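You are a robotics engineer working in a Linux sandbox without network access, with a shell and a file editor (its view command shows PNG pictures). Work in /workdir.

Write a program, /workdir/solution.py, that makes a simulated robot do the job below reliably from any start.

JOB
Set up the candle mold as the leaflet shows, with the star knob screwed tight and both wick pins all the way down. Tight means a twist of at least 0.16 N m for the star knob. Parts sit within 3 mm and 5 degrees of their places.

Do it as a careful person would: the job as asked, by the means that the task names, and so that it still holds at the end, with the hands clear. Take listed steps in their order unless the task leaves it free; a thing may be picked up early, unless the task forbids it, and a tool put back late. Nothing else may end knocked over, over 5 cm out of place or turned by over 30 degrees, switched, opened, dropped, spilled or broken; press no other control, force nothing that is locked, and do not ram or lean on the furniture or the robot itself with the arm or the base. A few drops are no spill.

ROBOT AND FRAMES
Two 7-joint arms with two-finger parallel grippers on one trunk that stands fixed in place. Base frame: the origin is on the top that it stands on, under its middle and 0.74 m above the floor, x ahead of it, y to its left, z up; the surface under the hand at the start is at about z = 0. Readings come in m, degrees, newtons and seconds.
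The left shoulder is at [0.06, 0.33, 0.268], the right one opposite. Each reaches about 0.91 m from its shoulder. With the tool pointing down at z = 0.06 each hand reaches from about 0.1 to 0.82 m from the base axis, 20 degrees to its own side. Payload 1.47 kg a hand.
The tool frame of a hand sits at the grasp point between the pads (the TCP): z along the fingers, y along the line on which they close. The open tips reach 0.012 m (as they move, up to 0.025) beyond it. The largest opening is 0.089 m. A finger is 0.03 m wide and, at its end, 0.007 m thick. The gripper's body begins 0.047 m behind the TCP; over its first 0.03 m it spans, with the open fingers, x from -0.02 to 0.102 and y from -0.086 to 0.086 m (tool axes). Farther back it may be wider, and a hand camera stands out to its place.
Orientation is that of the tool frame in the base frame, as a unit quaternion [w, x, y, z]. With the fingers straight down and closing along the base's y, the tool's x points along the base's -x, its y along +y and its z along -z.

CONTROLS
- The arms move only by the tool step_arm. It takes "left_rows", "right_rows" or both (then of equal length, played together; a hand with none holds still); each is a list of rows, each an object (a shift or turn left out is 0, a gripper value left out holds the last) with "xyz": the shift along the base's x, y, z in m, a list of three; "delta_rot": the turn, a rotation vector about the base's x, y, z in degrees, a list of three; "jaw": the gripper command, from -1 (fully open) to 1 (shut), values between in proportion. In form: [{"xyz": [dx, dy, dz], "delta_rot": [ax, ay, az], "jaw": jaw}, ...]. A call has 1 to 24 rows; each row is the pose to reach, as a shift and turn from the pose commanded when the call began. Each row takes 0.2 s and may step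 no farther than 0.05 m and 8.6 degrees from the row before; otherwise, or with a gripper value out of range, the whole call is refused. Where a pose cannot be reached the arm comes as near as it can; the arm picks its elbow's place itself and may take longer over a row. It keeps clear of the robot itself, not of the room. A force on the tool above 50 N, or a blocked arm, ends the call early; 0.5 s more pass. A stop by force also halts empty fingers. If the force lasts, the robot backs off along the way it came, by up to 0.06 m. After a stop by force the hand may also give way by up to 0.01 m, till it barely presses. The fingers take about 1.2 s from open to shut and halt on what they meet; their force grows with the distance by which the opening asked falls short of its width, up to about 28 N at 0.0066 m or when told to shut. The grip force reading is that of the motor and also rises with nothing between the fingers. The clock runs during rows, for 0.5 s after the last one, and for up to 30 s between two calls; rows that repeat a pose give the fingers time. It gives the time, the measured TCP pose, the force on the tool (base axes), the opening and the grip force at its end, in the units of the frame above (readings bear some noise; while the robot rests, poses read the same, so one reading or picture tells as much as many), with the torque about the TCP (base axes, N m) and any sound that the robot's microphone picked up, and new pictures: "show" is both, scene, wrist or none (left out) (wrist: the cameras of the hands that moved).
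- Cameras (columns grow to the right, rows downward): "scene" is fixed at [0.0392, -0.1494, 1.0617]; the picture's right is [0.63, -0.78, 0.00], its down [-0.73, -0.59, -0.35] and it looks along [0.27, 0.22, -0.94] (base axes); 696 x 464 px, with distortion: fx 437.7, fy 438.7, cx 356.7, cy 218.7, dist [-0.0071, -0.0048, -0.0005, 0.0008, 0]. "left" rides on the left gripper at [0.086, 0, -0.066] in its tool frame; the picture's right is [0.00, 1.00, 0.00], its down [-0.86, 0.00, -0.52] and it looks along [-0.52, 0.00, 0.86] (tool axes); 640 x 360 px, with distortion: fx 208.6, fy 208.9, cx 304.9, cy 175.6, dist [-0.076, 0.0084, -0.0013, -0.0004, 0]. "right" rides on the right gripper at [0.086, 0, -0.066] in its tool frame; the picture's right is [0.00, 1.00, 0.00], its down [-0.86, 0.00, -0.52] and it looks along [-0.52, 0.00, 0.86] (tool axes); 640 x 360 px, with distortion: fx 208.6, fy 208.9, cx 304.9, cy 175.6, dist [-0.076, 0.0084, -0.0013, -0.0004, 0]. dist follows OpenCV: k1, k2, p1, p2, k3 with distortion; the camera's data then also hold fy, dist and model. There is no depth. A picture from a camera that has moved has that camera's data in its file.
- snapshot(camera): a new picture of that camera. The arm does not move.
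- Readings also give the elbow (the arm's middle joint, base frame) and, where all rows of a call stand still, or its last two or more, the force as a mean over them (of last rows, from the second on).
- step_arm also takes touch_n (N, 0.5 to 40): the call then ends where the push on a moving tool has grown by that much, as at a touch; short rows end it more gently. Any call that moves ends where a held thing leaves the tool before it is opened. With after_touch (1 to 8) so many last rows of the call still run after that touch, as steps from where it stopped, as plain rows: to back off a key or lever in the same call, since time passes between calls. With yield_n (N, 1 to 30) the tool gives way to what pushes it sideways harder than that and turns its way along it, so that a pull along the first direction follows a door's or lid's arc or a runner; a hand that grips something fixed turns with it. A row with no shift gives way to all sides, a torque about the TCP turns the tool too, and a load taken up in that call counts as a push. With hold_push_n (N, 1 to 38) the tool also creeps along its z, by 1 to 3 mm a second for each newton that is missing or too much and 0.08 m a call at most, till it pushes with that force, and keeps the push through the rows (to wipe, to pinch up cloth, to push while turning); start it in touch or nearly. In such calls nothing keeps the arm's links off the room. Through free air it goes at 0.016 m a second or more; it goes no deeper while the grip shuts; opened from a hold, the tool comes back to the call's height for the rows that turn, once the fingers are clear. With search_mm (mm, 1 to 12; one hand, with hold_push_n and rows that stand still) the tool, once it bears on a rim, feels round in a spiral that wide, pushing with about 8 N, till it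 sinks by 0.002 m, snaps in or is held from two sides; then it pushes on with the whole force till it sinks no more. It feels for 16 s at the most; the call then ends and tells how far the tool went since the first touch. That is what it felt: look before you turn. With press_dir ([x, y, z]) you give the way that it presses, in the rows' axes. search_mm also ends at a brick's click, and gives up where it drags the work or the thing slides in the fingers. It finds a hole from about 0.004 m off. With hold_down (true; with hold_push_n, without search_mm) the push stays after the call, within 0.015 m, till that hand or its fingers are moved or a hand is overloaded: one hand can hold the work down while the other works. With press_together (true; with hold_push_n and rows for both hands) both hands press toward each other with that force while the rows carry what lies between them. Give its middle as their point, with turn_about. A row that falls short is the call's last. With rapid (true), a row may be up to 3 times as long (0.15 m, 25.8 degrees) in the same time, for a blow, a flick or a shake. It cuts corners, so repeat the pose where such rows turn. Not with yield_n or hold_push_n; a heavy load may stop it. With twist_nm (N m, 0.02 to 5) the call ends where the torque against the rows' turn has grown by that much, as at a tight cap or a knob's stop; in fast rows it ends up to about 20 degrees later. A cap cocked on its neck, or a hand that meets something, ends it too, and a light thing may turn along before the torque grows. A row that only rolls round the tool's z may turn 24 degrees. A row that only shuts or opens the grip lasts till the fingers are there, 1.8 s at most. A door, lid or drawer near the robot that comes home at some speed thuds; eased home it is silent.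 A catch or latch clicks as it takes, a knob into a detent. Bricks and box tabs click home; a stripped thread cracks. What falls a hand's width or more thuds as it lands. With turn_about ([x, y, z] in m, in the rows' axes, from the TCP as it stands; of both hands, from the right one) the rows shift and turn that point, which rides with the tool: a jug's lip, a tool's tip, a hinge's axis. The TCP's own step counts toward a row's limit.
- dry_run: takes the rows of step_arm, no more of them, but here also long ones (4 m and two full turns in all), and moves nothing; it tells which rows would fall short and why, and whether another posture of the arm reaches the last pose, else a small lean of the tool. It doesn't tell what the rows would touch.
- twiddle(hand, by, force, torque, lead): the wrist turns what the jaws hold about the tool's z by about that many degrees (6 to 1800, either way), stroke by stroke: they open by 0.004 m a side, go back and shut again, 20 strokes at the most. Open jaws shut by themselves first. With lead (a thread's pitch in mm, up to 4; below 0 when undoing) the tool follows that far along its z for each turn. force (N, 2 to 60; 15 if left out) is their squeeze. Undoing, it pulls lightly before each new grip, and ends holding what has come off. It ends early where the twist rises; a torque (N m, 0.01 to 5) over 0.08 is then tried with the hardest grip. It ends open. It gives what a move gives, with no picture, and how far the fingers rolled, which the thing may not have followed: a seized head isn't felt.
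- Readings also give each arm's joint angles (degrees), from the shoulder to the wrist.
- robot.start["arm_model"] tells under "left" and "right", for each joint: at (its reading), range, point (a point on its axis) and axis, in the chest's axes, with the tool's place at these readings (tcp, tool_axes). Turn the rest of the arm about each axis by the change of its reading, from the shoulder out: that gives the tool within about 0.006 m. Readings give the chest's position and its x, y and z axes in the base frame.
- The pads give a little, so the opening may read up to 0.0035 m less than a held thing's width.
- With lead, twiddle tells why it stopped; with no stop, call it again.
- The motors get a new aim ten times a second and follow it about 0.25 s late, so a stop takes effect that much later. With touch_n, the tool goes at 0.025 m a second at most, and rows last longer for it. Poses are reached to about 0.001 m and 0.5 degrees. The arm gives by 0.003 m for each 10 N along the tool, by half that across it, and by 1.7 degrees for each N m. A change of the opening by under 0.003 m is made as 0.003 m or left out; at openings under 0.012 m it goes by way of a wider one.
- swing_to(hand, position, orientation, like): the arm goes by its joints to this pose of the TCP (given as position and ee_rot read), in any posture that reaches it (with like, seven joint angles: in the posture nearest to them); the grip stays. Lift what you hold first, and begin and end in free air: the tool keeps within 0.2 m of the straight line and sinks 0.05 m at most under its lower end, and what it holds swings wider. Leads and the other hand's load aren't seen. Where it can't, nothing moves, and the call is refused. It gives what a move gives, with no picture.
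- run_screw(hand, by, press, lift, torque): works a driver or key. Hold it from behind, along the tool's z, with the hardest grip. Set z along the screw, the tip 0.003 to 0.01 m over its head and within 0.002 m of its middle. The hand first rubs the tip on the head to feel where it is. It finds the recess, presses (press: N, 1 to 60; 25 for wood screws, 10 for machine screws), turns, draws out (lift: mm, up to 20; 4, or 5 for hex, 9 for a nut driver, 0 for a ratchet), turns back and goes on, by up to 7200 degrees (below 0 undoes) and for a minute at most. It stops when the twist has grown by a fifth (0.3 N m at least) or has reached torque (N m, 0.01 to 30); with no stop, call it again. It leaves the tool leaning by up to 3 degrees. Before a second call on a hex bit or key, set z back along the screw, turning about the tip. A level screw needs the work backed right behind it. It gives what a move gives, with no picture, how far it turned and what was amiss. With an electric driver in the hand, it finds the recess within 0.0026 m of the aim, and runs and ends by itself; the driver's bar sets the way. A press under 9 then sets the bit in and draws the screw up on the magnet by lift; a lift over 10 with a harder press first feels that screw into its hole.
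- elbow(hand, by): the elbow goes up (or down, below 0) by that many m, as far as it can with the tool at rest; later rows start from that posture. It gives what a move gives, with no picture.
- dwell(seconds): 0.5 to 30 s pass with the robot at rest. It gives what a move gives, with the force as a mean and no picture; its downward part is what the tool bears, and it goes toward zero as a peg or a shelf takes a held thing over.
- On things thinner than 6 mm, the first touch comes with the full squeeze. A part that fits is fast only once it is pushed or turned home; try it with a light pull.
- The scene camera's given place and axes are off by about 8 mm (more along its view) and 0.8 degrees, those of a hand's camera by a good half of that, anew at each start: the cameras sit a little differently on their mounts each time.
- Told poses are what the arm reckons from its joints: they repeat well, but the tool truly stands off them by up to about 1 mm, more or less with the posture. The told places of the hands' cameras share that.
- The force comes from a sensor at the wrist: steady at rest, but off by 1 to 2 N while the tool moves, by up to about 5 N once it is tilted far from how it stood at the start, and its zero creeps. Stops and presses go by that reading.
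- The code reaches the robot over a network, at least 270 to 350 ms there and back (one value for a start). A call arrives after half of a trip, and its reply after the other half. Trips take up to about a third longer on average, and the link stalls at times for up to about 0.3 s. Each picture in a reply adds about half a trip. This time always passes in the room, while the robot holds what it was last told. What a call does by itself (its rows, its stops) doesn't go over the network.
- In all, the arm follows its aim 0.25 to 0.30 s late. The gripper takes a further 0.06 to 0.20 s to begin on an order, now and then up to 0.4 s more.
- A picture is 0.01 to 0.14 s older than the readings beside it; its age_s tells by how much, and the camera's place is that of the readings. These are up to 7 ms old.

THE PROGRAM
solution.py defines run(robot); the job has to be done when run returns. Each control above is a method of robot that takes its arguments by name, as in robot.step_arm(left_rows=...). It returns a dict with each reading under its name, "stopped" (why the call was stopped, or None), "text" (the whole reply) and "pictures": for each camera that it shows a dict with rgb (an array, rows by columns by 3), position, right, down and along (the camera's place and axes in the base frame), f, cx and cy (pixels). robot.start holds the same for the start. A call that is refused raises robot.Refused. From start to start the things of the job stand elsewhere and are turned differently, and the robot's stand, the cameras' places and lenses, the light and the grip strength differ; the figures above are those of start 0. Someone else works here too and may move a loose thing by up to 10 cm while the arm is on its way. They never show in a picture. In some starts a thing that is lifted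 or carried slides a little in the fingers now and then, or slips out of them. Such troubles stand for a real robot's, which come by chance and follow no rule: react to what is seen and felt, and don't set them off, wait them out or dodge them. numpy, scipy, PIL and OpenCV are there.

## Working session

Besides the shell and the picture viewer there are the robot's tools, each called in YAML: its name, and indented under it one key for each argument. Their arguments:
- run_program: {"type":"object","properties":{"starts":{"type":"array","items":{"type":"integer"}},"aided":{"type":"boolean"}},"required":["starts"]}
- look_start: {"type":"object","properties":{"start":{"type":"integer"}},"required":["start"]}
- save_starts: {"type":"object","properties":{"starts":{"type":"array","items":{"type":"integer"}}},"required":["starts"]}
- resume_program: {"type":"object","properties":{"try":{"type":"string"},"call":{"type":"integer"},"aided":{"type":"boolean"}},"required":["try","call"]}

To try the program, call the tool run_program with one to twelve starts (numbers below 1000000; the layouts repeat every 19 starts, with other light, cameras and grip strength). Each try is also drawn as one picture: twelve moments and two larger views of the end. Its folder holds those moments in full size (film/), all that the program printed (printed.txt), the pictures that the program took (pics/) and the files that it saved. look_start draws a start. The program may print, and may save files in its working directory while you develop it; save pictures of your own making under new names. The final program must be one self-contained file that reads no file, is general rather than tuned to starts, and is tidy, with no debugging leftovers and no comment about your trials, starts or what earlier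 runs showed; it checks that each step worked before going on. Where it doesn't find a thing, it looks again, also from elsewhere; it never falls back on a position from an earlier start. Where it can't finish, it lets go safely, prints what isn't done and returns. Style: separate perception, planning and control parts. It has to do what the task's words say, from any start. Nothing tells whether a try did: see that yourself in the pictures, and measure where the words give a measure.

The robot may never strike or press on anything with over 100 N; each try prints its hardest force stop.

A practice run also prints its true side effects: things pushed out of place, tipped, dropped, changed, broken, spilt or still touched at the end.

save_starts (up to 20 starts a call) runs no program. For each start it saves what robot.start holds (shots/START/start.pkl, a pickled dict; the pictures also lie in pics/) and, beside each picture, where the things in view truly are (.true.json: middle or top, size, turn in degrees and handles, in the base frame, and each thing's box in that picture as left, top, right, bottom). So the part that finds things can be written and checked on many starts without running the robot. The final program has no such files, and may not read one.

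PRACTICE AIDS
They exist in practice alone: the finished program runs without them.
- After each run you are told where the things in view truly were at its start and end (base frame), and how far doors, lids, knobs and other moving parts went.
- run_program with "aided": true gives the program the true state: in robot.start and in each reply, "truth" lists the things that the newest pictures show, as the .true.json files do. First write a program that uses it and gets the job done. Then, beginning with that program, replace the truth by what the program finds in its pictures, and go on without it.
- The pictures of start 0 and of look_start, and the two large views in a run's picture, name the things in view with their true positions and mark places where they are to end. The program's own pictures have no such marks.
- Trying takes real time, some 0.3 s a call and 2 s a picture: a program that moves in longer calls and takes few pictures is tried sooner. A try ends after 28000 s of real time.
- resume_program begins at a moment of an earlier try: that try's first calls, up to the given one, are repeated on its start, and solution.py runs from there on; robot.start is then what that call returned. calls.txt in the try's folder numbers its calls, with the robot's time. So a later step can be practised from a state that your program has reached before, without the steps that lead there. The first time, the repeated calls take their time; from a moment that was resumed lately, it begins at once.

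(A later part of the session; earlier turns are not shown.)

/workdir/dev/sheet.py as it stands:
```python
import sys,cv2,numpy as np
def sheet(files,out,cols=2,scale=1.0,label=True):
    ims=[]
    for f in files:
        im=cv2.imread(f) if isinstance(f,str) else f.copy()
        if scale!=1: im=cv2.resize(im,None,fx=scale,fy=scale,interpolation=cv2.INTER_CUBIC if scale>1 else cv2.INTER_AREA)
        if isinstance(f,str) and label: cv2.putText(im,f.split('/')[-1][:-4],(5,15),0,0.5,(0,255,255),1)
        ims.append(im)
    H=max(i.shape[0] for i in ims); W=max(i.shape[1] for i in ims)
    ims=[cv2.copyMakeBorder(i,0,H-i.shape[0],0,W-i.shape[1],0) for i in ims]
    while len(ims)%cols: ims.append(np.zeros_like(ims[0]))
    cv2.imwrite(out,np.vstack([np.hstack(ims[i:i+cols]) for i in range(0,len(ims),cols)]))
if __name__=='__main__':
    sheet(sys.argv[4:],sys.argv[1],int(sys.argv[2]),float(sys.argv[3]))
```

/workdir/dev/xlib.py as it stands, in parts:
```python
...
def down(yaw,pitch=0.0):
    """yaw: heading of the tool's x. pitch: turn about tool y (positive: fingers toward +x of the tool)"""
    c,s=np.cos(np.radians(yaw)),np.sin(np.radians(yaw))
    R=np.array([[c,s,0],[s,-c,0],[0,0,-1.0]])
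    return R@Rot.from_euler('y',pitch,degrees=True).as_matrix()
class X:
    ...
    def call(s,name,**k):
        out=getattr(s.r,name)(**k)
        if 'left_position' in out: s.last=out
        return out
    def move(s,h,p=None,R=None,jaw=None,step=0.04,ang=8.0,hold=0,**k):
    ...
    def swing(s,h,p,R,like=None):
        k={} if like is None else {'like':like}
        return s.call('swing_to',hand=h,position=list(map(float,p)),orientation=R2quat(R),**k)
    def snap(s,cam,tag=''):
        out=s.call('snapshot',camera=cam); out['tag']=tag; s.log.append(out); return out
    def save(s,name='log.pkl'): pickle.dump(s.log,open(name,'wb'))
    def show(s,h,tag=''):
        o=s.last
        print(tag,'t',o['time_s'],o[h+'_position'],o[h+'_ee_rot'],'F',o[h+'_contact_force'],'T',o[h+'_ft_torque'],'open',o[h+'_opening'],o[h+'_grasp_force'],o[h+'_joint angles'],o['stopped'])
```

```bash
cd /workdir; cat >> dev/xlib.py <<'EOF'

UP=np.array([0.0525,0,0.293]); FORE=np.array([-0.0775,0,0.3425]); HAND=np.array([-0.076,0,0.247])
LIM=np.array([[-175,175],[-116,118],[-175,175],[-3,181],[-175,175],[-95,178],[-175,175.]])
SH={'left':np.array([0.06,0.33,0.268]),'right':np.array([0.06,-0.33,0.268])}
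SG={'left':np.array([-1,1,-1,1,-1,1,-1.]),'right':np.ones(7)}
def Rz(a):
    a=np.asarray(a,float); c,s,o,l=np.cos(a),np.sin(a),np.zeros_like(a),np.ones_like(a)
    return np.stack([c,-s,o,s,c,o,o,o,l],-1).reshape(a.shape+(3,3))
def Ry(a):
    a=np.asarray(a,float); c,s,o,l=np.cos(a),np.sin(a),np.zeros_like(a),np.ones_like(a)
    return np.stack([c,o,s,o,l,o,-s,o,c],-1).reshape(a.shape+(3,3))
FLIP=np.diag([-1,-1,1.])
def fk(h,q,jac=False):
    a=np.radians(np.asarray(q)*SG[h])
    R1=Rz(a[0]);R2=R1@Ry(a[1]);R3=R2@Rz(a[2]);R4=R3@Ry(a[3]);R5=R4@Rz(a[4]);R6=R5@Ry(a[5]);R7=R6@Rz(a[6])
    S=SH[h];E=S+R3@UP;W=E+R4@FORE;T=W+R6@HAND
    if not jac: return T,R7@FLIP,E,W
    ax=np.array([R1[:,2],R2[:,1],R3[:,2],R4[:,1],R5[:,2],R6[:,1],R7[:,2]])*SG[h][:,None]
    pt=np.array([S,S,S,E,W,W,T])
    return T,R7@FLIP,np.vstack([np.cross(ax,T-pt).T,ax.T])
def ik_all(h,p,R):
    q7=np.radians(np.arange(-174,175,2.0))
    R6=R@FLIP@Rz(-q7); W=p-R6@HAND-SH[h]; d=np.linalg.norm(W,axis=1); n=W/d[:,None]
    lu,lf=np.linalg.norm(UP),np.linalg.norm(FORE)
    cb=(d*d-lu*lu-lf*lf)/(2*lu*lf); ok=np.abs(cb)<1
    q4=np.arccos(np.clip(cb,-1,1))+np.arctan2(UP[0],UP[2])-np.arctan2(FORE[0],FORE[2])
    V=UP+Ry(q4)@FORE; gam=np.arctan2(V[:,0],V[:,2]); beta=q4-gam
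    a6=R6[:,:,1]; an=(a6*n).sum(1); e1=a6-an[:,None]*n; l=np.linalg.norm(e1,axis=1); e1/=l[:,None]; e2=np.cross(n,e1)
    c=-np.cos(beta)*an/(np.sin(beta)*l); ok&=np.abs(c)<1; c=np.clip(c,-1,1); out=[]
    for s in (1,-1):
        u=c[:,None]*e1+s*np.sqrt(1-c*c)[:,None]*e2
        R3=np.stack([u,np.cross(n,u),n],-1)@Ry(-gam)
        M=(R3@Ry(q4)).transpose(0,2,1)@R6
        q5=np.arctan2(-M[:,0,1],M[:,1,1]); q6=np.arctan2(-M[:,2,0],M[:,2,2])
        for t in (1,-1):
            q2=t*np.arccos(np.clip(R3[:,2,2],-1,1)); q1=np.arctan2(t*R3[:,1,2],t*R3[:,0,2]); q3=np.arctan2(t*R3[:,2,1],-t*R3[:,2,0])
            q=np.degrees(np.stack([q1,q2,q3,q4,q5,q6,q7],1))*SG[h]
            out.append(q[ok&(q>LIM[:,0]+3).all(1)&(q<LIM[:,1]-3).all(1)])
    return np.vstack(out)
def ik(h,p,R):
    q=ik_all(h,np.array(p,float),R)
    if not len(q): return None
    cost=(q[:,2]/60)**2+(q[:,4]/90)**2+(q[:,6]/150)**2+(q[:,0]/150)**2
    return q[np.argmin(cost)]
def go(x,h,p,R):
    q=ik(h,p,R); t=time.time()
    o=x.swing(h,p,R,like=[float(v) for v in q])
    print('swing',h,np.round(q,1).tolist(),'->',o[h+'_joint angles'],o['stopped'],'t',o['time_s'],'real %.1f'%(time.time()-t))
    return o
EOF
cat > dev/t1.py <<'EOF'
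exec(open('dev/xlib.py').read())
np.set_printoptions(precision=3,suppress=True,linewidth=200)
for h in ('left','right'):
    R=down(30,20);p=np.array([0.5,0.05,0.1]); qs=ik_all(h,p,R); print(len(qs),max(np.abs(fk(h,q)[0]-p).max()+np.abs(fk(h,q)[1]-R).max() for q in qs),ik(h,p,R))
# compare min-norm tracking against the log
seq=[([34.3,-35.3,-6.2,131.4,-3.5,83.7,29.4]),[38.0,-38.9,5.5,138.6,3.4,80.2,42.1],[38.8,-35.1,6.1,156.2,4.1,58.9,41.6],[40.3,-22.2,11.3,153.9,5.6,48.2,46.9],[50.0,-35.5,-4.6,156.5,-2.9,58.5,-12.5],[55.7,-35.3,-10.0,155.9,-6.6,59.2,-38.9],[40.9,-73.9,-18.0,167.5,-17.1,85.7,-52.6]]
def track(h,q,p1,R1,n=40):
    q=np.array(q,float);p0,R0,_,_=fk(h,q);w=Rot.from_matrix(R1@R0.T).as_rotvec()
    for i in range(1,n+1):
        p=p0+(p1-p0)*i/n;R=Rot.from_rotvec(w*i/n).as_matrix()@R0
        for _ in range(2):
            T,Rt,J=fk(h,q,True); q+=np.degrees(np.linalg.pinv(J)@np.r_[p-T,Rot.from_matrix(R@Rt.T).as_rotvec()])
    return q
for a,b in zip(seq,seq[1:]):
    p,R,_,_=fk('left',b); print(p,track('left',a,p,R),np.array(b))
EOF
python3 dev/t1.py
```

```text
181 1.2351231148954867e-15 [ 42.926  15.951  -5.415 122.247 -28.586  37.61   90.   ]
172 1.1657341758564144e-15 [ 42.467  20.392  -1.394 120.464  -9.908  19.781  20.   ]
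[0.26  0.127 0.3  ] [ 38.746 -38.859   4.956 138.605   3.051  80.175  42.481] [ 38.  -38.9   5.5 138.6   3.4  80.2  42.1]
[0.26  0.129 0.179] [ 38.44  -35.122   6.443 156.196   4.331  58.915  41.401] [ 38.8 -35.1   6.1 156.2   4.1  58.9  41.6]
[0.26  0.079 0.14 ] [ 40.569 -22.181  11.028 153.903   5.46   48.19   47.01 ] [ 40.3 -22.2  11.3 153.9   5.6  48.2  46.9]
[0.26  0.128 0.18 ] [ 49.525 -35.48   -4.146 156.503  -2.589  58.487 -12.766] [ 50.  -35.5  -4.6 156.5  -2.9  58.5 -12.5]
[0.26  0.128 0.18 ] [ 56.242 -35.354 -10.514 155.891  -6.949  59.237 -38.599] [ 55.7 -35.3 -10.  155.9  -6.6  59.2 -38.9]
[0.22  0.28  0.199] [ 40.688 -73.839 -17.851 167.513 -16.953  85.638 -52.778] [ 40.9 -73.9 -18.  167.5 -17.1  85.7 -52.6]
```

```bash
cd /workdir; cat > dev/e2.py <<'EOF'
def run(robot):
    x=X(robot); T0=time.time()
    def shot(h,tag):
        t=time.time(); o=x.snap(h,tag); o['state']={k:v for k,v in x.last.items() if k not in('pictures','text')}; print('snap',tag,'real %.1f'%(time.time()-t))
    def mv(h,p=None,R=None,**k):
        t=time.time(); t0=x.last['time_s']; x.move(h,p,R,**k); x.show(h,'mv sim %.1f real %.1f'%(x.last['time_s']-t0,time.time()-t))
    def jaw(w): return float(1-2*w/0.0889)
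    def view(h,P,heading,elev=0,off=(0.06,0,0.05)):
        z=np.array([np.cos(np.radians(heading)),np.sin(np.radians(heading)),0]); xx=np.array([0,0,1.]); R=np.stack([xx,np.cross(z,xx),z],1)
        R=R@Rot.from_euler('y',elev,degrees=True).as_matrix()
        return np.array(P)-R@np.array(off),R
    go(x,'right',[0.3,-0.3,0.36],down(-30))
    go(x,'left',[0.26,0.128,0.33],down(0))
    for yaw,p in [(0,[0.22,0.128,0.17]),(40,[0.24,0.10,0.17]),(90,[0.26,0.06,0.17]),(90,[0.26,0.128,0.25]),(-45,[0.25,0.14,0.17]),(-90,[0.26,0.17,0.17]),(-90,[0.26,0.128,0.3])]:
        mv('left',p,down(yaw)); shot('left','base')
    P=np.array([0.28,-0.05,0.36])
    p,R=view('left',P+[0,0.15,0],-90); go(x,'left',p,R)
    def show_part(name,at,z,w,yaw,dz):
        go(x,'right',[at[0],at[1],0.3],down(yaw))
        mv('right',[at[0],at[1],0.17],jaw=jaw(w+0.025)); shot('right',name+' above')
        mv('right',[at[0],at[1],z+0.03]); shot('right',name+' near')
        mv('right',[at[0],at[1],z],touch_n=5); mv('right',jaw=1); shot('right',name+' gripped')
        mv('right',[at[0],at[1],0.3]); shot('right',name+' lifted')
        mv('right',P+[0,0,dz],down(-90))
        p,R=view('left',P,-90); mv('left',p,R); shot('left',name+' side')
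        p,R=view('left',P,-90,0,(0.03,0,0.06)); mv('left',p,R); shot('left',name+' side2')
        p,R=view('left',P,-90,50,(0.05,0,0.05)); mv('left',p,R); shot('left',name+' below')
        p,R=view('left',P+[0,0.15,0],-90); mv('left',p,R); shot('left',name+' far')
        mv('right',[at[0],at[1],0.3],down(yaw))
        mv('right',[at[0],at[1],z+0.012]); 
        mv('right',[at[0],at[1],z-0.003],touch_n=3); mv('right',jaw=jaw(w+0.02)); mv('right',[at[0],at[1],0.3])
    show_part('seal',(0.201,-0.083),0.036,0.05,-150,0.015)
    x.save()
    print('real',time.time()-T0)
EOF
cat > dev/t2.py <<'EOF'
exec(open('dev/xlib.py').read())
np.set_printoptions(precision=1,suppress=True,linewidth=200)
def view(h,P,heading,elev=0,off=(0.06,0,0.05)):
        z=np.array([np.cos(np.radians(heading)),np.sin(np.radians(heading)),0]); xx=np.array([0,0,1.]); R=np.stack([xx,np.cross(z,xx),z],1)
        R=R@Rot.from_euler('y',elev,degrees=True).as_matrix()
        return np.array(P)-R@np.array(off),R
P=np.array([0.28,-0.05,0.36])
for a in [(P+[0,0.15,0],-90),(P,-90),(P,-90,50,(0.05,0,0.05))]:
    p,R=view('left',*a); q=ik('left',p,R); print(q, [v*100 for v in fk('left',q)[2:]])
for p,y in [((0.201,-0.083,0.036),-150),((0.201,-0.083,0.3),-150),(P,-90)]:
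    print(ik('right',p,down(y)))
EOF
python3 dev/t2.py
```

```text
[ -14.9  -33.5   -6.3  168.2   73.2  101.8 -136. ] [array([-5.6, 30.5, 54.1]), array([22.7, 39.7, 35.5])]
[ 11.2  10.7   8.2 158.3 -71.3 -84.9  10. ] [array([16.2, 30.2, 54.6]), array([29.3, 24.7, 22.5])]
[-12.5  95.7  57.5 129.4 -95.  -76.4 -32. ] [array([35.2, 34.9, 21.1]), array([24. ,  5.3,  5.9])]
[  59.5  -10.1    0.9  166.5    0.4   23.6 -150. ]
[ -95.4 -113.     9.7  121.4   47.9  167.9   98. ]
[ 33.5 -24.2  14.1 117.9   5.8  85.6 136. ]
```

```bash
cd /workdir; cat > dev/t3.py <<'EOF'
import pickle,numpy as np,cv2,json
np.set_printoptions(precision=3,suppress=True,linewidth=200)
def cam(st,c='scene'):
    p=pickle.load(open(f'shots/{st}/start.pkl','rb'))['pictures'][c]; return p
def ray(p,uv):
    K=np.array([[p['f'],0,p['cx']],[0,p['fy'],p['cy']],[0,0,1]])
    xy=cv2.undistortPoints(np.array([[uv]],float),K,p['dist'])[0,0]
    d=xy[0]*p['right']+xy[1]*p['down']+p['along']; return d/np.linalg.norm(d)
def proj(p,X):
    K=np.array([[p['f'],0,p['cx']],[0,p['fy'],p['cy']],[0,0,1]])
    R=np.array([p['right'],p['down'],p['along']])
    return cv2.projectPoints((np.array(X,float)-p['position'])@R.T,np.zeros(3),np.zeros(3),K,p['dist'])[0][:,0]
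obs={0:[(300,345),(50,445)],7:[(289,335),(4,5)],8:[(508,278),(696,116)],15:[(262,341),(0,116)],14:[(440,345),(490,463)],13:[(208,140),(190,65)]}
N=[];d=[]
for st,(a,b) in obs.items():
    p=cam(st); n=np.cross(ray(p,a),ray(p,b)); n/=np.linalg.norm(n); N.append(n); d.append(n@p['position'])
N=np.array(N);d=np.array(d)
for z in (0.1,0.3,0.6,0.9):
    s=np.linalg.lstsq(N[:,:2],d-N[:,2]*z,rcond=None); print(z,s[0],np.sqrt(s[1]))
# leaflet corners in its own frame
L={3:dict(tl=(489,46),tr=(651,137),br=(538,290),bl=(416,166),back_r=(616,263)),13:dict(tl=(428,80),tr=(660,151),br=(572,350),bl=(365,238),back_r=(634,298)),17:dict(tl=(447,63),tr=(622,153),br=(512,326),bl=(375,201),back_r=(599,289)),
 1:dict(tl=(30,159),tr=(268,58),br=(324,192),bl=(139,320)),2:dict(tl=(50,176),br=(300,209),bl=(185,341),back_l=(81,321)),4:dict(tl=(80,193),tr=(235,35),br=(312,155),bl=(208,322),back_l=(116,286)),11:dict(tr=(630,226),br=(519,350),bl=(413,199),back_r=(606,318)),6:dict(tr=(333,172),tl=(160,290),back_l=(213,399),back_r=(350,271))}
acc={}
for st,cs in L.items():
    p=cam(st); t=[x for x in json.load(open(f'shots/{st}/pics/000_scene.true.json'))['things'] if 'leaflet' in x['name']][0]
    a=np.radians(t['yaw']);R=np.array([[np.cos(a),-np.sin(a),0],[np.sin(a),np.cos(a),0],[0,0,1]]);c=np.array(t['centre'])*[1,1,0]
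    for k,uv in cs.items(): acc.setdefault(k,[]).append((R.T@(p['position']-c),R.T@ray(p,uv)))
for k,v in acc.items():
    A=sum(np.eye(3)-np.outer(d,d) for o,d in v); b=sum((np.eye(3)-np.outer(d,d))@o for o,d in v); print(k,np.linalg.solve(A,b),len(v))
EOF
python3 dev/t3.py; python3 -c "
import cv2
a=cv2.imread('/workdir/shots/2/pics/000_scene.png')[0:190,440:640]
b=cv2.imread('/workdir/shots/9/pics/000_scene.png')[30:230,150:300]
c=cv2.imread('/workdir/shots/6/pics/000_scene.png')[10:180,360:480]
import sys; sys.path.insert(0,'/workdir/dev')
from sheet import sheet
sheet([a,b,c],'/workdir/pics/a.png',3,2.5)"
```

```text
0.1 [-0.008 -0.006] [0.016]
0.3 [-0.056 -0.004] [0.013]
0.6 [-0.129 -0.   ] [0.012]
0.9 [-0.203  0.003] [0.015]
tl [-0.137  0.017  0.265] 7
tr [0.151 0.091 0.277] 7
br [ 0.206 -0.096  0.008] 7
bl [-0.215 -0.097  0.009] 7
back_r [ 0.115  0.159 -0.009] 5
back_l [-0.049  0.134 -0.121] 3
```

View /workdir/pics/a.png

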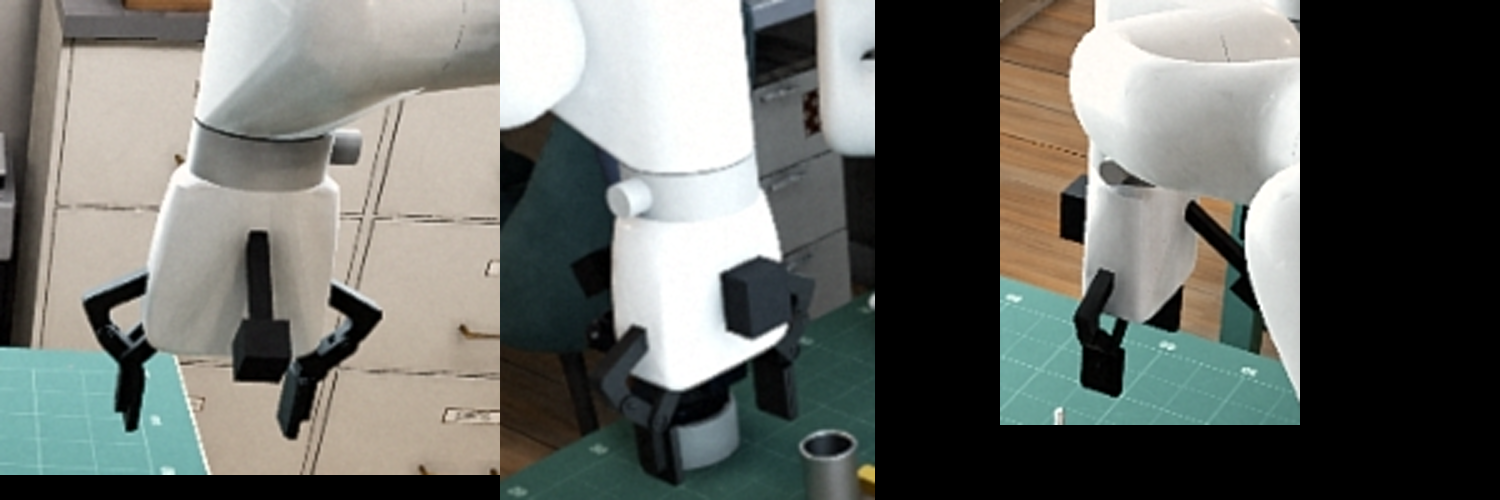

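```bash
cd /workdir; cat > dev/e2.py <<'EOF'
def side(heading,elev=0):
    z=np.array([np.cos(np.radians(heading)),np.sin(np.radians(heading)),0]); xx=np.array([0,0,1.]); R=np.stack([xx,np.cross(z,xx),z],1)
    return R@Rot.from_euler('y',elev,degrees=True).as_matrix()
def run(robot):
    x=X(robot); T0=time.time()
    def shot(h,tag):
        t=time.time(); o=x.snap(h,tag); o['state']={k:v for k,v in x.last.items() if k not in('pictures','text')}; print('snap',tag,'real %.1f'%(time.time()-t))
    def mv(h,p=None,R=None,**k):
        t=time.time(); t0=x.last['time_s']; x.move(h,p,R,**k); x.show(h,'mv sim %.1f real %.1f'%(x.last['time_s']-t0,time.time()-t))
    def jaw(w): return float(1-2*w/0.0889)
    go(x,'right',[0.4,-0.1,0.42],down(0))
    mv('left',[0.42,0.3,0.42])
    go(x,'left',[0.4,0.04,0.42],side(-90))
    shot('left','grip'); shot('right','grip')
    mv('right',R=down(90)); shot('left','grip')
    mv('right',R=down(0)); mv('right',R=down(-90)); shot('left','grip')
    mv('right',jaw=jaw(0.05)); shot('left','grip'); shot('right','grip')
    mv('right',jaw=jaw(0.014)); shot('left','grip'); shot('right','grip')
    mv('right',jaw=-1)
    go(x,'right',[0.3,-0.4,0.42],down(-30))
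    go(x,'left',[0.5,0.08,0.36],down(90))
    for yaw,p in [(90,[0.5,0.03,0.18]),(45,[0.48,0.04,0.18]),(0,[0.46,0.045,0.18]),(0,[0.42,0.045,0.25]),(135,[0.52,0.04,0.18]),(135,[0.3,0.06,0.19]),(90,[0.28,0.02,0.19])]:
        mv('left',p,down(yaw)); shot('left','base')
    t=time.time(); x.call('dwell',seconds=10); print('dwell real',time.time()-t)
    x.save()
    print('real',time.time()-T0)
EOF
cat > dev/t2.py <<'EOF'
exec(open('dev/xlib.py').read());exec(open('dev/e2.py').read())
np.set_printoptions(precision=1,suppress=True,linewidth=200)
for h,p,R in [('right',[0.4,-0.1,0.42],down(0)),('left',[0.4,0.04,0.42],side(-90)),('right',[0.3,-0.4,0.42],down(-30)),('left',[0.5,0.08,0.36],down(90)),('left',[0.3,0.06,0.19],down(135))]:
    q=ik(h,p,R); print(q, [v*100 for v in fk(h,q)[2:]])
EOF
python3 dev/t2.py; cat dev/xlib.py dev/e2.py > solution.py
```

```text
[ 33.5 -10.5   0.5  96.5   0.1  94.   34. ] [array([  5.8, -33.1,  56.6]), array([ 33.7, -14.2,  66.7])]
[ 21.    9.1 -15.6 125.2 -84.3 -87.7  46. ] [array([15.5, 30.9, 54.9]), array([45.5, 28.7, 36.7])]
[-11.9 -40.   -2.4 119.1  -1.6 100.9  16. ] [array([ -8.5, -30.2,  52.6]), array([ 22.6, -38.2,  66.7])]
[ 24.8   6.    5.2  88.   -0.5  86.  120. ] [array([13.3, 29.1, 55.4]), array([43.4, 11.8, 60.7])]
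[  69.8  -19.6  -20.3  142.    -8.    56.8 -170. ] [array([ 5.9, 38.5, 56.1]), array([25.6, 12.2, 43.7])]
```

```bash
cd /workdir; sed -i 's/cost=(q\[:,2\]\/60)\*\*2/cost=100*(q[:,5]<0)+(q[:,2]\/60)**2/' dev/xlib.py; sed -i 's/(135,\[0.52,0.04,0.18\]),(135,\[0.3,0.06,0.19\]),(90,\[0.28,0.02,0.19\])/(110,[0.52,0.04,0.18]),(0,[0.52,0.04,0.2]),(0,[0.28,0.06,0.19]),(45,[0.28,0.02,0.19])/' dev/e2.py; python3 dev/t2.py; cat dev/xlib.py dev/e2.py > solution.py
```

```text
[ 33.5 -10.5   0.5  96.5   0.1  94.   34. ] [array([  5.8, -33.1,  56.6]), array([ 33.7, -14.2,  66.7])]
[  12.5  -21.5   -3.   141.1   93.9   81.  -120. ] [array([ 0.3, 34.5, 56. ]), array([33.4, 28.7, 45.8])]
[-11.9 -40.   -2.4 119.1  -1.6 100.9  16. ] [array([ -8.5, -30.2,  52.6]), array([ 22.6, -38.2,  66.7])]
[ 24.8   6.    5.2  88.   -0.5  86.  120. ] [array([13.3, 29.1, 55.4]), array([43.4, 11.8, 60.7])]
[  69.8  -19.6  -20.3  142.    -8.    56.8 -170. ] [array([ 5.9, 38.5, 56.1]), array([25.6, 12.2, 43.7])]
```

run_program:
  starts: [1]

```text
start 1: the program ran to its end; ended at 71 s after 36 calls; force stops 0; side effects: none; picture: runs/005_start1/film.png
truly, at the start (base frame, m): mold base middle [0.509, 0.045, 0.062], turned -179.0 degrees; mold seal middle [0.683, 0.095, 0.018], turned 180.0 degrees; mold tube middle [0.77, 0.035, 0.052], turned 180.0 degrees; wick pin middle [0.681, 0.027, 0.07], turned 180.0 degrees; mold seal middle [0.31, 0.101, 0.018], turned 179.0 degrees; mold tube middle [0.211, 0.101, 0.052], turned 158.0 degrees; wick pin middle [0.311, 0.033, 0.07], turned 179.0 degrees; mold yoke middle [0.725, -0.032, 0.018], turned 180.0 degrees; star knob middle [0.213, -0.003, 0.021], turned -21.0 degrees; candle mold leaflet middle [0.596, -0.202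, 0.133], turned 171.0 degrees; star knob board middle [0.267, 0.047, 0.025], turned 179.0 degrees; yoke board middle [0.725, 0.04, 0.025], turned 180.0 degrees
truly, at the end (base frame, m): mold base middle [0.526, 0.14, 0.062], turned -158.0 degrees; mold seal middle [0.683, 0.095, 0.018], turned 180.0 degrees; mold tube middle [0.77, 0.035, 0.052], turned 180.0 degrees; wick pin middle [0.681, 0.027, 0.07], turned 180.0 degrees; mold seal middle [0.31, 0.101, 0.018], turned 179.0 degrees; mold tube middle [0.211, 0.101, 0.052], turned 158.0 degrees; wick pin middle [0.311, 0.033, 0.07], turned 179.0 degrees; mold yoke middle [0.725, -0.032, 0.018], turned 180.0 degrees; star knob middle [0.213, -0.003, 0.021], turned -21.0 degrees; star knob board middle [0.267, 0.047, 0.025], turned 179.0 degrees; candle mold leaflet middle [0.596, -0.202, 0.133], turned 171.0 degrees
001, 0.709, -0.705, 0.0] F [0.1, 0.1, -0.1] T [0.0, 0.01, -0.01] open 0.05 0.1 [24.4, -10.8, 8.3, 96.8, 1.6, 93.8, 122.3] None
snap grip real 1.9
snap grip real 2.2
mv sim 2.8 real 5.6 t 25.4 [0.4, -0.1, 0.4197] [-0.001, 0.709, -0.705, 0.0] F [-0.1, 0.0, -0.2] T [0.01, -0.01, 0.0] open 0.0139 0.2 [24.4, -10.8, 8.3, 96.8, 1.6, 93.8, 122.3] None
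snap grip real 1.8
snap grip real 2.3
mv sim 3.1 real 6.0 t 28.5 [0.4, -0.1, 0.4196] [-0.001, 0.709, -0.705, 0.0] F [0.0, 0.0, -0.2] T [0.01, 0.01, 0.0] open 0.0887 0.0 [24.4, -10.8, 8.3, 96.8, 1.6, 93.7, 122.3] None
swing right [-11.9, -40.0, -2.4, 119.1, -1.6, 100.9, 16.0] -> [-11.8, -40.2, -2.4, 119.3, -1.6, 100.7, 16.2] None t 31.6 real 8.3
swing left [24.8, 6.0, 5.2, 88.0, -0.5, 86.0, 120.0] -> [19.5, 6.1, 10.8, 88.1, -0.9, 85.8, 120.1] None t 37.3 real 15.5
mv sim 2.1 real 7.4 t 39.4 [0.4991, 0.0301, 0.1792] [-0.002, 0.705, 0.709, 0.001] F [0.1, 0.0, 0.0] T [0.01, 0.03, 0.0] open 0.0887 0.1 [28.0, 14.5, 7.0, 107.0, -2.3, 58.8, 126.2] None
snap base real 2.0
mv sim 2.5 real 5.8 t 41.9 [0.4807, 0.0391, 0.182] [0.001, 0.926, 0.379, 0.002] F [0.1, -0.1, 0.4] T [0.01, 0.02, -0.01] open 0.0887 0.1 [23.9, 10.5, 11.5, 112.2, -2.5, 57.3, 81.0] None
snap base real 1.6
mv sim 2.4 real 6.1 t 44.3 [0.4599, 0.0457, 0.1788] [-0.001, 1.0, 0.002, -0.002] F [0.3, 0.0, 0.0] T [0.01, 0.05, -0.01] open 0.0887 0.0 [21.0, 7.2, 15.0, 116.8, -2.2, 56.4, 37.2] None
snap base real 2.3
mv sim 1.9 real 4.2 t 46.2 [0.419, 0.0445, 0.2502] [0.001, 1.0, 0.003, 0.002] F [0.2, 0.0, 0.2] T [0.0, 0.04, -0.01] open 0.0887 0.1 [21.9, -3.1, 16.2, 116.7, 0.9, 66.1, 38.1] None
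snap base real 1.5
mv sim 4.1 real 9.9 t 50.3 [0.5209, 0.0404, 0.1802] [-0.001, 0.575, 0.818, -0.003] F [0.2, -0.1, 0.1] T [0.01, 0.03, 0.0] open 0.0887 0.0 [24.8, 16.8, 8.0, 103.8, -2.4, 59.7, 143.5] None
snap base real 2.2
mv sim 4.1 real 10.7 t 54.4 [0.5201, 0.0397, 0.1994] [0.002, 1.0, -0.001, -0.001] F [0.1, -0.1, 0.0] T [0.01, 0.01, 0.0] open 0.0887 0.0 [14.1, 16.3, 20.2, 102.3, -5.9, 62.5, 36.2] None
snap base real 1.7
mv sim 2.7 real 6.2 t 57.1 [0.2795, 0.0602, 0.1899] [0.001, 1.0, 0.001, 0.001] F [0.1, -0.1, -0.2] T [0.02, 0.02, -0.01] open 0.0887 0.1 [22.6, -23.8, 26.6, 144.4, 12.4, 57.6, 40.6] None
snap base real 2.1
mv sim 2.5 real 5.4 t 59.6 [0.2803, 0.02, 0.1905] [0.0, 0.924, 0.383, -0.002] F [0.1, -0.1, 0.1] T [0.02, 0.02, -0.01] open 0.0887 0.1 [14.4, -18.5, 37.9, 138.2, 13.7, 57.4, 88.4] None
snap base real 1.7
dwell real 29.6028151512146
real 216.57161331176758
```

```bash
cd /workdir; cut -c1-230 runs/005_start1/printed.txt | head -14; ls runs/005_start1/pics/*.png | tr '\n' ' '; f=($(ls runs/005_start1/pics/*_left.png | tail -n +2 | head -5)); g=($(ls runs/005_start1/pics/*_right.png | tail -n +2)); python3 dev/sheet.py pics/a.png 2 1 ${f[@]} ${g[@]}
```

```text
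swing right [33.5, -10.5, 0.5, 96.5, 0.1, 94.0, 34.0] -> [36.5, -10.5, -2.0, 96.5, -0.5, 94.0, 34.4] None t 4.3 real 12.8
mv sim 1.9 real 5.8 t 6.2 [0.4198, 0.3009, 0.4206] [0.001, 0.0, 1.0, -0.001] F [0.0, -0.2, 0.1] T [0.02, 0.0, 0.0] open 0.0887 0.1 [71.3, -33.2, -43.8, 103.8, -22.6, 100.5, -151.9] None
swing left [12.5, -21.5, -3.0, 141.1, 93.9, 81.0, -120.0] -> [12.4, -21.5, -2.9, 141.1, 93.9, 80.9, -119.9] None t 9.5 real 11.0
snap grip real 2.7
snap grip real 2.3
mv sim 4.1 real 9.5 t 13.6 [0.4002, -0.1002, 0.4199] [0.001, 0.708, 0.706, 0.001] F [0.1, -0.3, 0.1] T [0.05, 0.02, 0.01] open 0.0887 0.0 [42.2, -10.7, -6.9, 96.7, -1.3, 93.8, -54.6] None
snap grip real 2.6
mv sim 3.7 real 9.4 t 17.3 [0.3998, -0.0996, 0.4198] [-0.002, 1.0, -0.003, 0.001] F [-0.3, -0.1, -0.2] T [0.02, -0.04, 0.0] open 0.0887 0.0 [33.2, -10.7, 0.7, 96.9, 0.2, 93.6, 34.3] None
mv sim 3.2 real 9.2 t 20.5 [0.4001, -0.0998, 0.4196] [-0.001, 0.71, -0.705, 0.0] F [0.5, -0.4, 0.2] T [0.07, 0.07, 0.0] open 0.0887 0.0 [24.4, -10.8, 8.3, 96.8, 1.6, 93.7, 122.3] None
snap grip real 2.3
mv sim 2.1 real 5.0 t 22.6 [0.4, -0.0999, 0.4197] [-0.001, 0.709, -0.705, 0.0] F [0.1, 0.1, -0.1] T [0.0, 0.01, -0.01] open 0.05 0.1 [24.4, -10.8, 8.3, 96.8, 1.6, 93.8, 122.3] None
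snap grip real 1.9
snap grip real 2.2
mv sim 2.8 real 5.6 t 25.4 [0.4, -0.1, 0.4197] [-0.001, 0.709, -0.705, 0.0] F [-0.1, 0.0, -0.2] T [0.01, -0.01, 0.0] open 0.0139 0.2 [24.4, -10.8, 8.3, 96.8, 1.6, 93.8, 122.3] None
runs/005_start1/pics/000_left.png runs/005_start1/pics/000_right.png runs/005_start1/pics/000_scene.png runs/005_start1/pics/005_left.png runs/005_start1/pics/006_right.png runs/005_start1/pics/009_left.png runs/005_start1/pics/013_left.png runs/005_start1/pics/015_left.png runs/005_start1/pics/016_right.png runs/005_start1/pics/018_left.png runs/005_start1/pics/020_right.png runs/005_start1/pics/027_left.png runs/005_start1/pics/029_left.png runs/005_start1/pics/032_left.png runs/005_start1/pics/034_left.png runs/005_start1/pics/037_left.png runs/005_start1/pics/039_left.png runs/005_start1/pics/042_left.png runs/005_start1/pics/044_left.png 
```

View /workdir/pics/a.png

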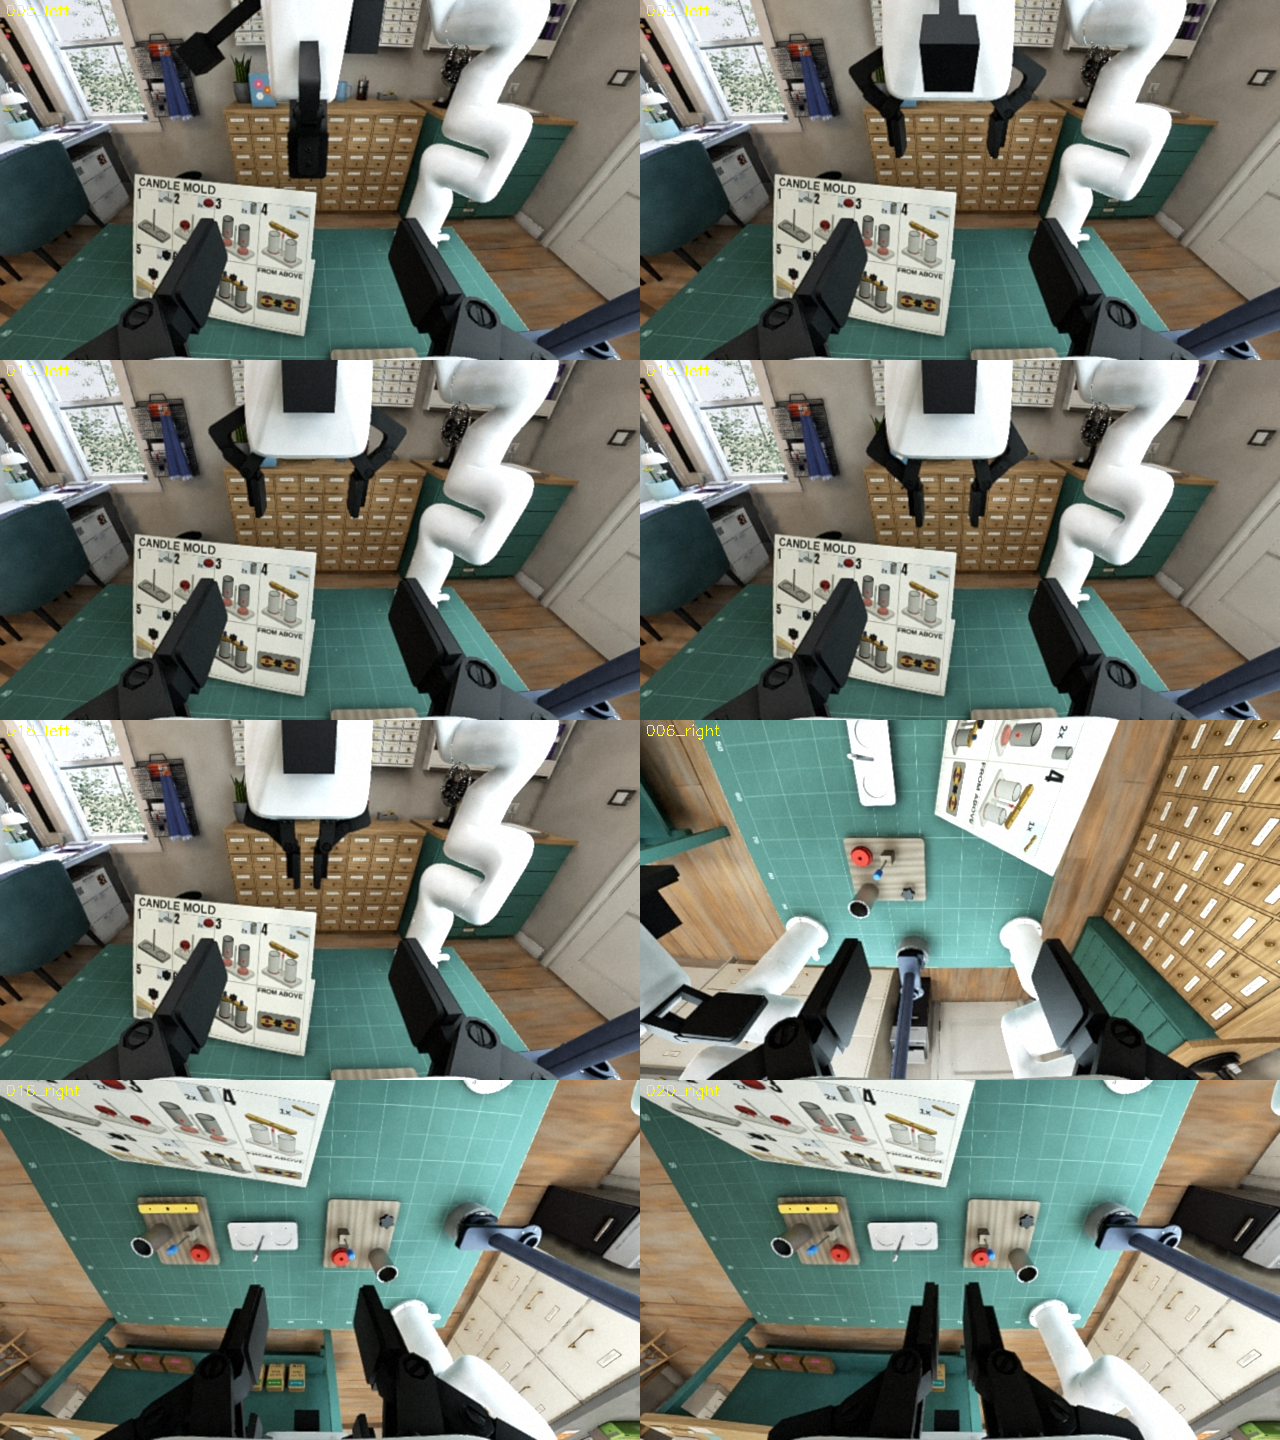

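```bash
cd /workdir; cat > dev/vlib.py <<'EOF'
import pickle,numpy as np,cv2,json,sys
from scipy.spatial.transform import Rotation as Rot
sys.path.insert(0,'/workdir/dev')
from sheet import sheet
np.set_printoptions(precision=4,suppress=True,linewidth=200)
def quat2R(q): return Rot.from_quat([q[1],q[2],q[3],q[0]]).as_matrix()
def Kof(p): return np.array([[p['f'],0,p['cx']],[0,p['fy'],p['cy']],[0,0,1]])
def ray(p,uv):
    xy=cv2.undistortPoints(np.array([[uv]],float),Kof(p),np.array(p['dist']))[0,0]
    d=xy[0]*np.array(p['right'])+xy[1]*np.array(p['down'])+np.array(p['along']); return d/np.linalg.norm(d)
def proj(p,X):
    R=np.array([p['right'],p['down'],p['along']])
    return cv2.projectPoints((np.array(X,float).reshape(-1,3)-p['position'])@R.T,np.zeros(3),np.zeros(3),Kof(p),np.array(p['dist']))[0][:,0]
def rectify(p,o,u,v,ur,vr,res,grid=0.01):
    a=np.arange(ur[0],ur[1],res);b=np.arange(vr[0],vr[1],res);A,B=np.meshgrid(a,b)
    uv=proj(p,o+A[...,None]*u+B[...,None]*v).reshape(A.shape+(2,)).astype(np.float32)
    im=cv2.remap(np.ascontiguousarray(p['rgb'][:,:,::-1]),uv[...,0],uv[...,1],cv2.INTER_CUBIC)
    ov=im.copy()
    if grid:
        for k in range(int(np.ceil(ur[0]/grid)),int(ur[1]/grid)+1):
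            x=int(round((k*grid-ur[0])/res)); cv2.line(ov,(x,0),(x,im.shape[0]),(0,0,255) if k%5==0 else (255,255,0),1)
            if k%2==0: cv2.putText(im,'%d'%round(k*grid*1000),(x+1,10),0,0.35,(0,255,255),1)
        for k in range(int(np.ceil(vr[0]/grid)),int(vr[1]/grid)+1):
            y=int(round((k*grid-vr[0])/res)); cv2.line(ov,(0,y),(im.shape[1],y),(0,0,255) if k%5==0 else (255,255,0),1)
            if k%2==0: cv2.putText(im,'%d'%round(k*grid*1000),(1,y-1),0,0.35,(0,255,255),1)
    return cv2.addWeighted(im,0.7,ov,0.3,0)
EOF
python3 - <<'EOF'
exec(open('/workdir/dev/vlib.py').read())
L=[o for o in pickle.load(open('runs/005_start1/log.pkl','rb')) if o['tag']=='grip' and 'left' in o['pictures']]
ims=[]
for i,ax in [(0,0),(2,1),(3,1),(4,1)]:
    o=L[i];p=o['pictures']['left'];s=o['state'];R=quat2R(s['right_ee_rot']);t=np.array(s['right_position'])
    ims.append(rectify(p,t,R[:,ax],R[:,2],(-0.11,0.13),(-0.14,0.04),0.00035))
sheet(ims,'pics/a.png',2)
EOF
```

```text
(no output)
```

View /workdir/pics/a.png

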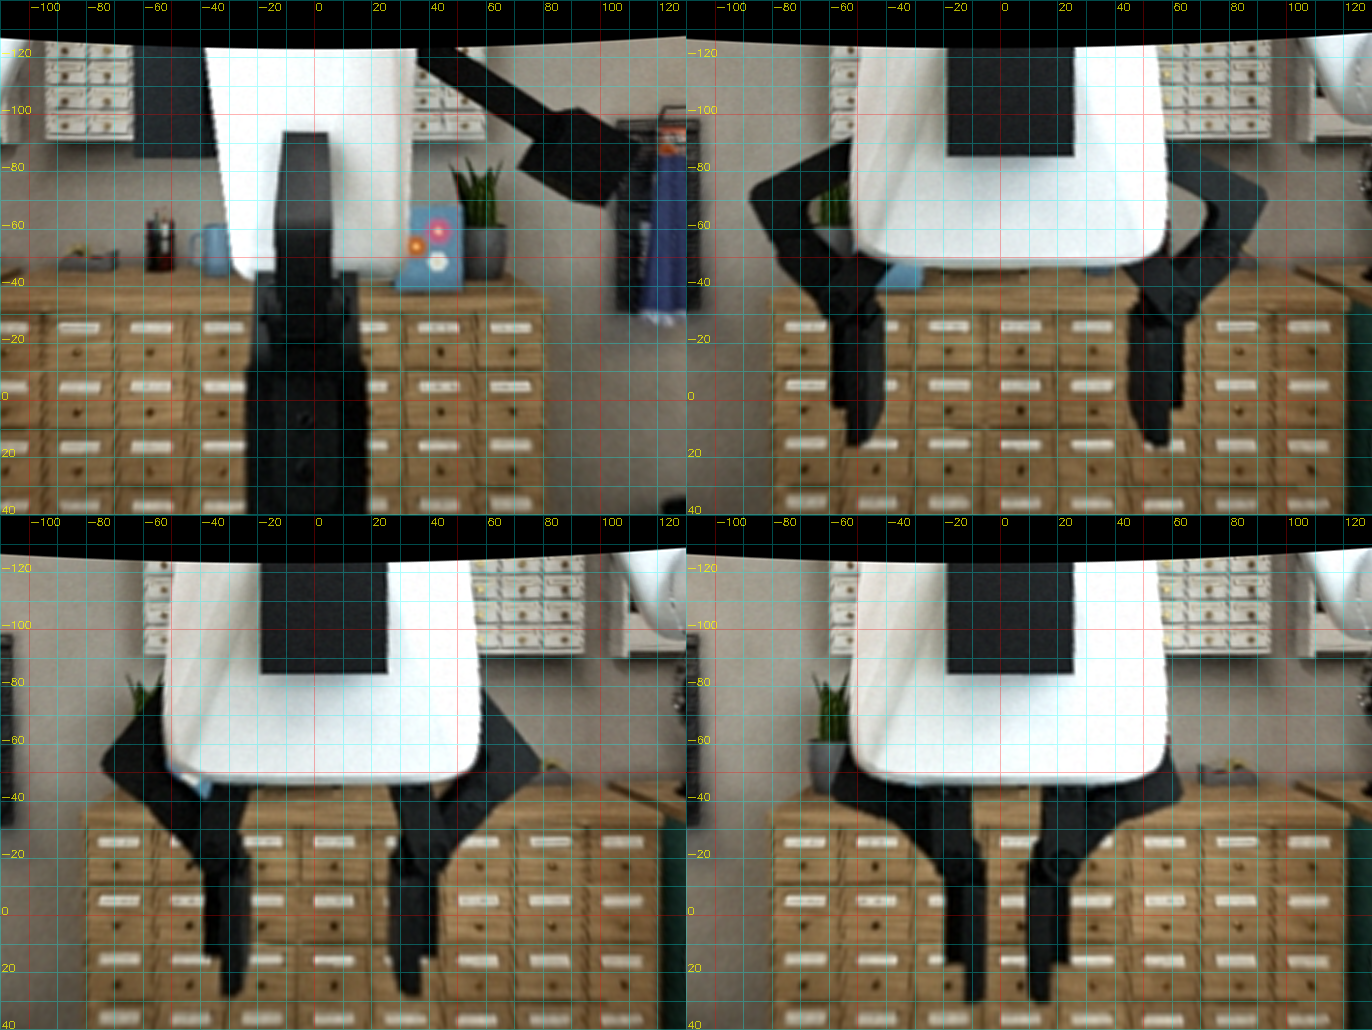

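```bash
cd /workdir; python3 dev/sheet.py pics/a.png 2 1 runs/005_start1/pics/{027,029,032,034,037,039,042,044}_left.png; python3 - <<'EOF'
exec(open('/workdir/dev/vlib.py').read())
r='runs/004_start0/pics/'
def crop(f,x0,y0,w,h,s): return cv2.resize(cv2.imread(r+f+'_left.png')[y0:y0+h,x0:x0+w],None,fx=s,fy=s,interpolation=cv2.INTER_CUBIC)
sheet([crop('008',160,90,200,150,3.4),crop('027',440,180,200,180,3),crop('013',0,0,170,150,3.8),crop('011',0,10,200,200,2.8)],'pics/b.png',2)
EOF
```

```text
(no output)
```

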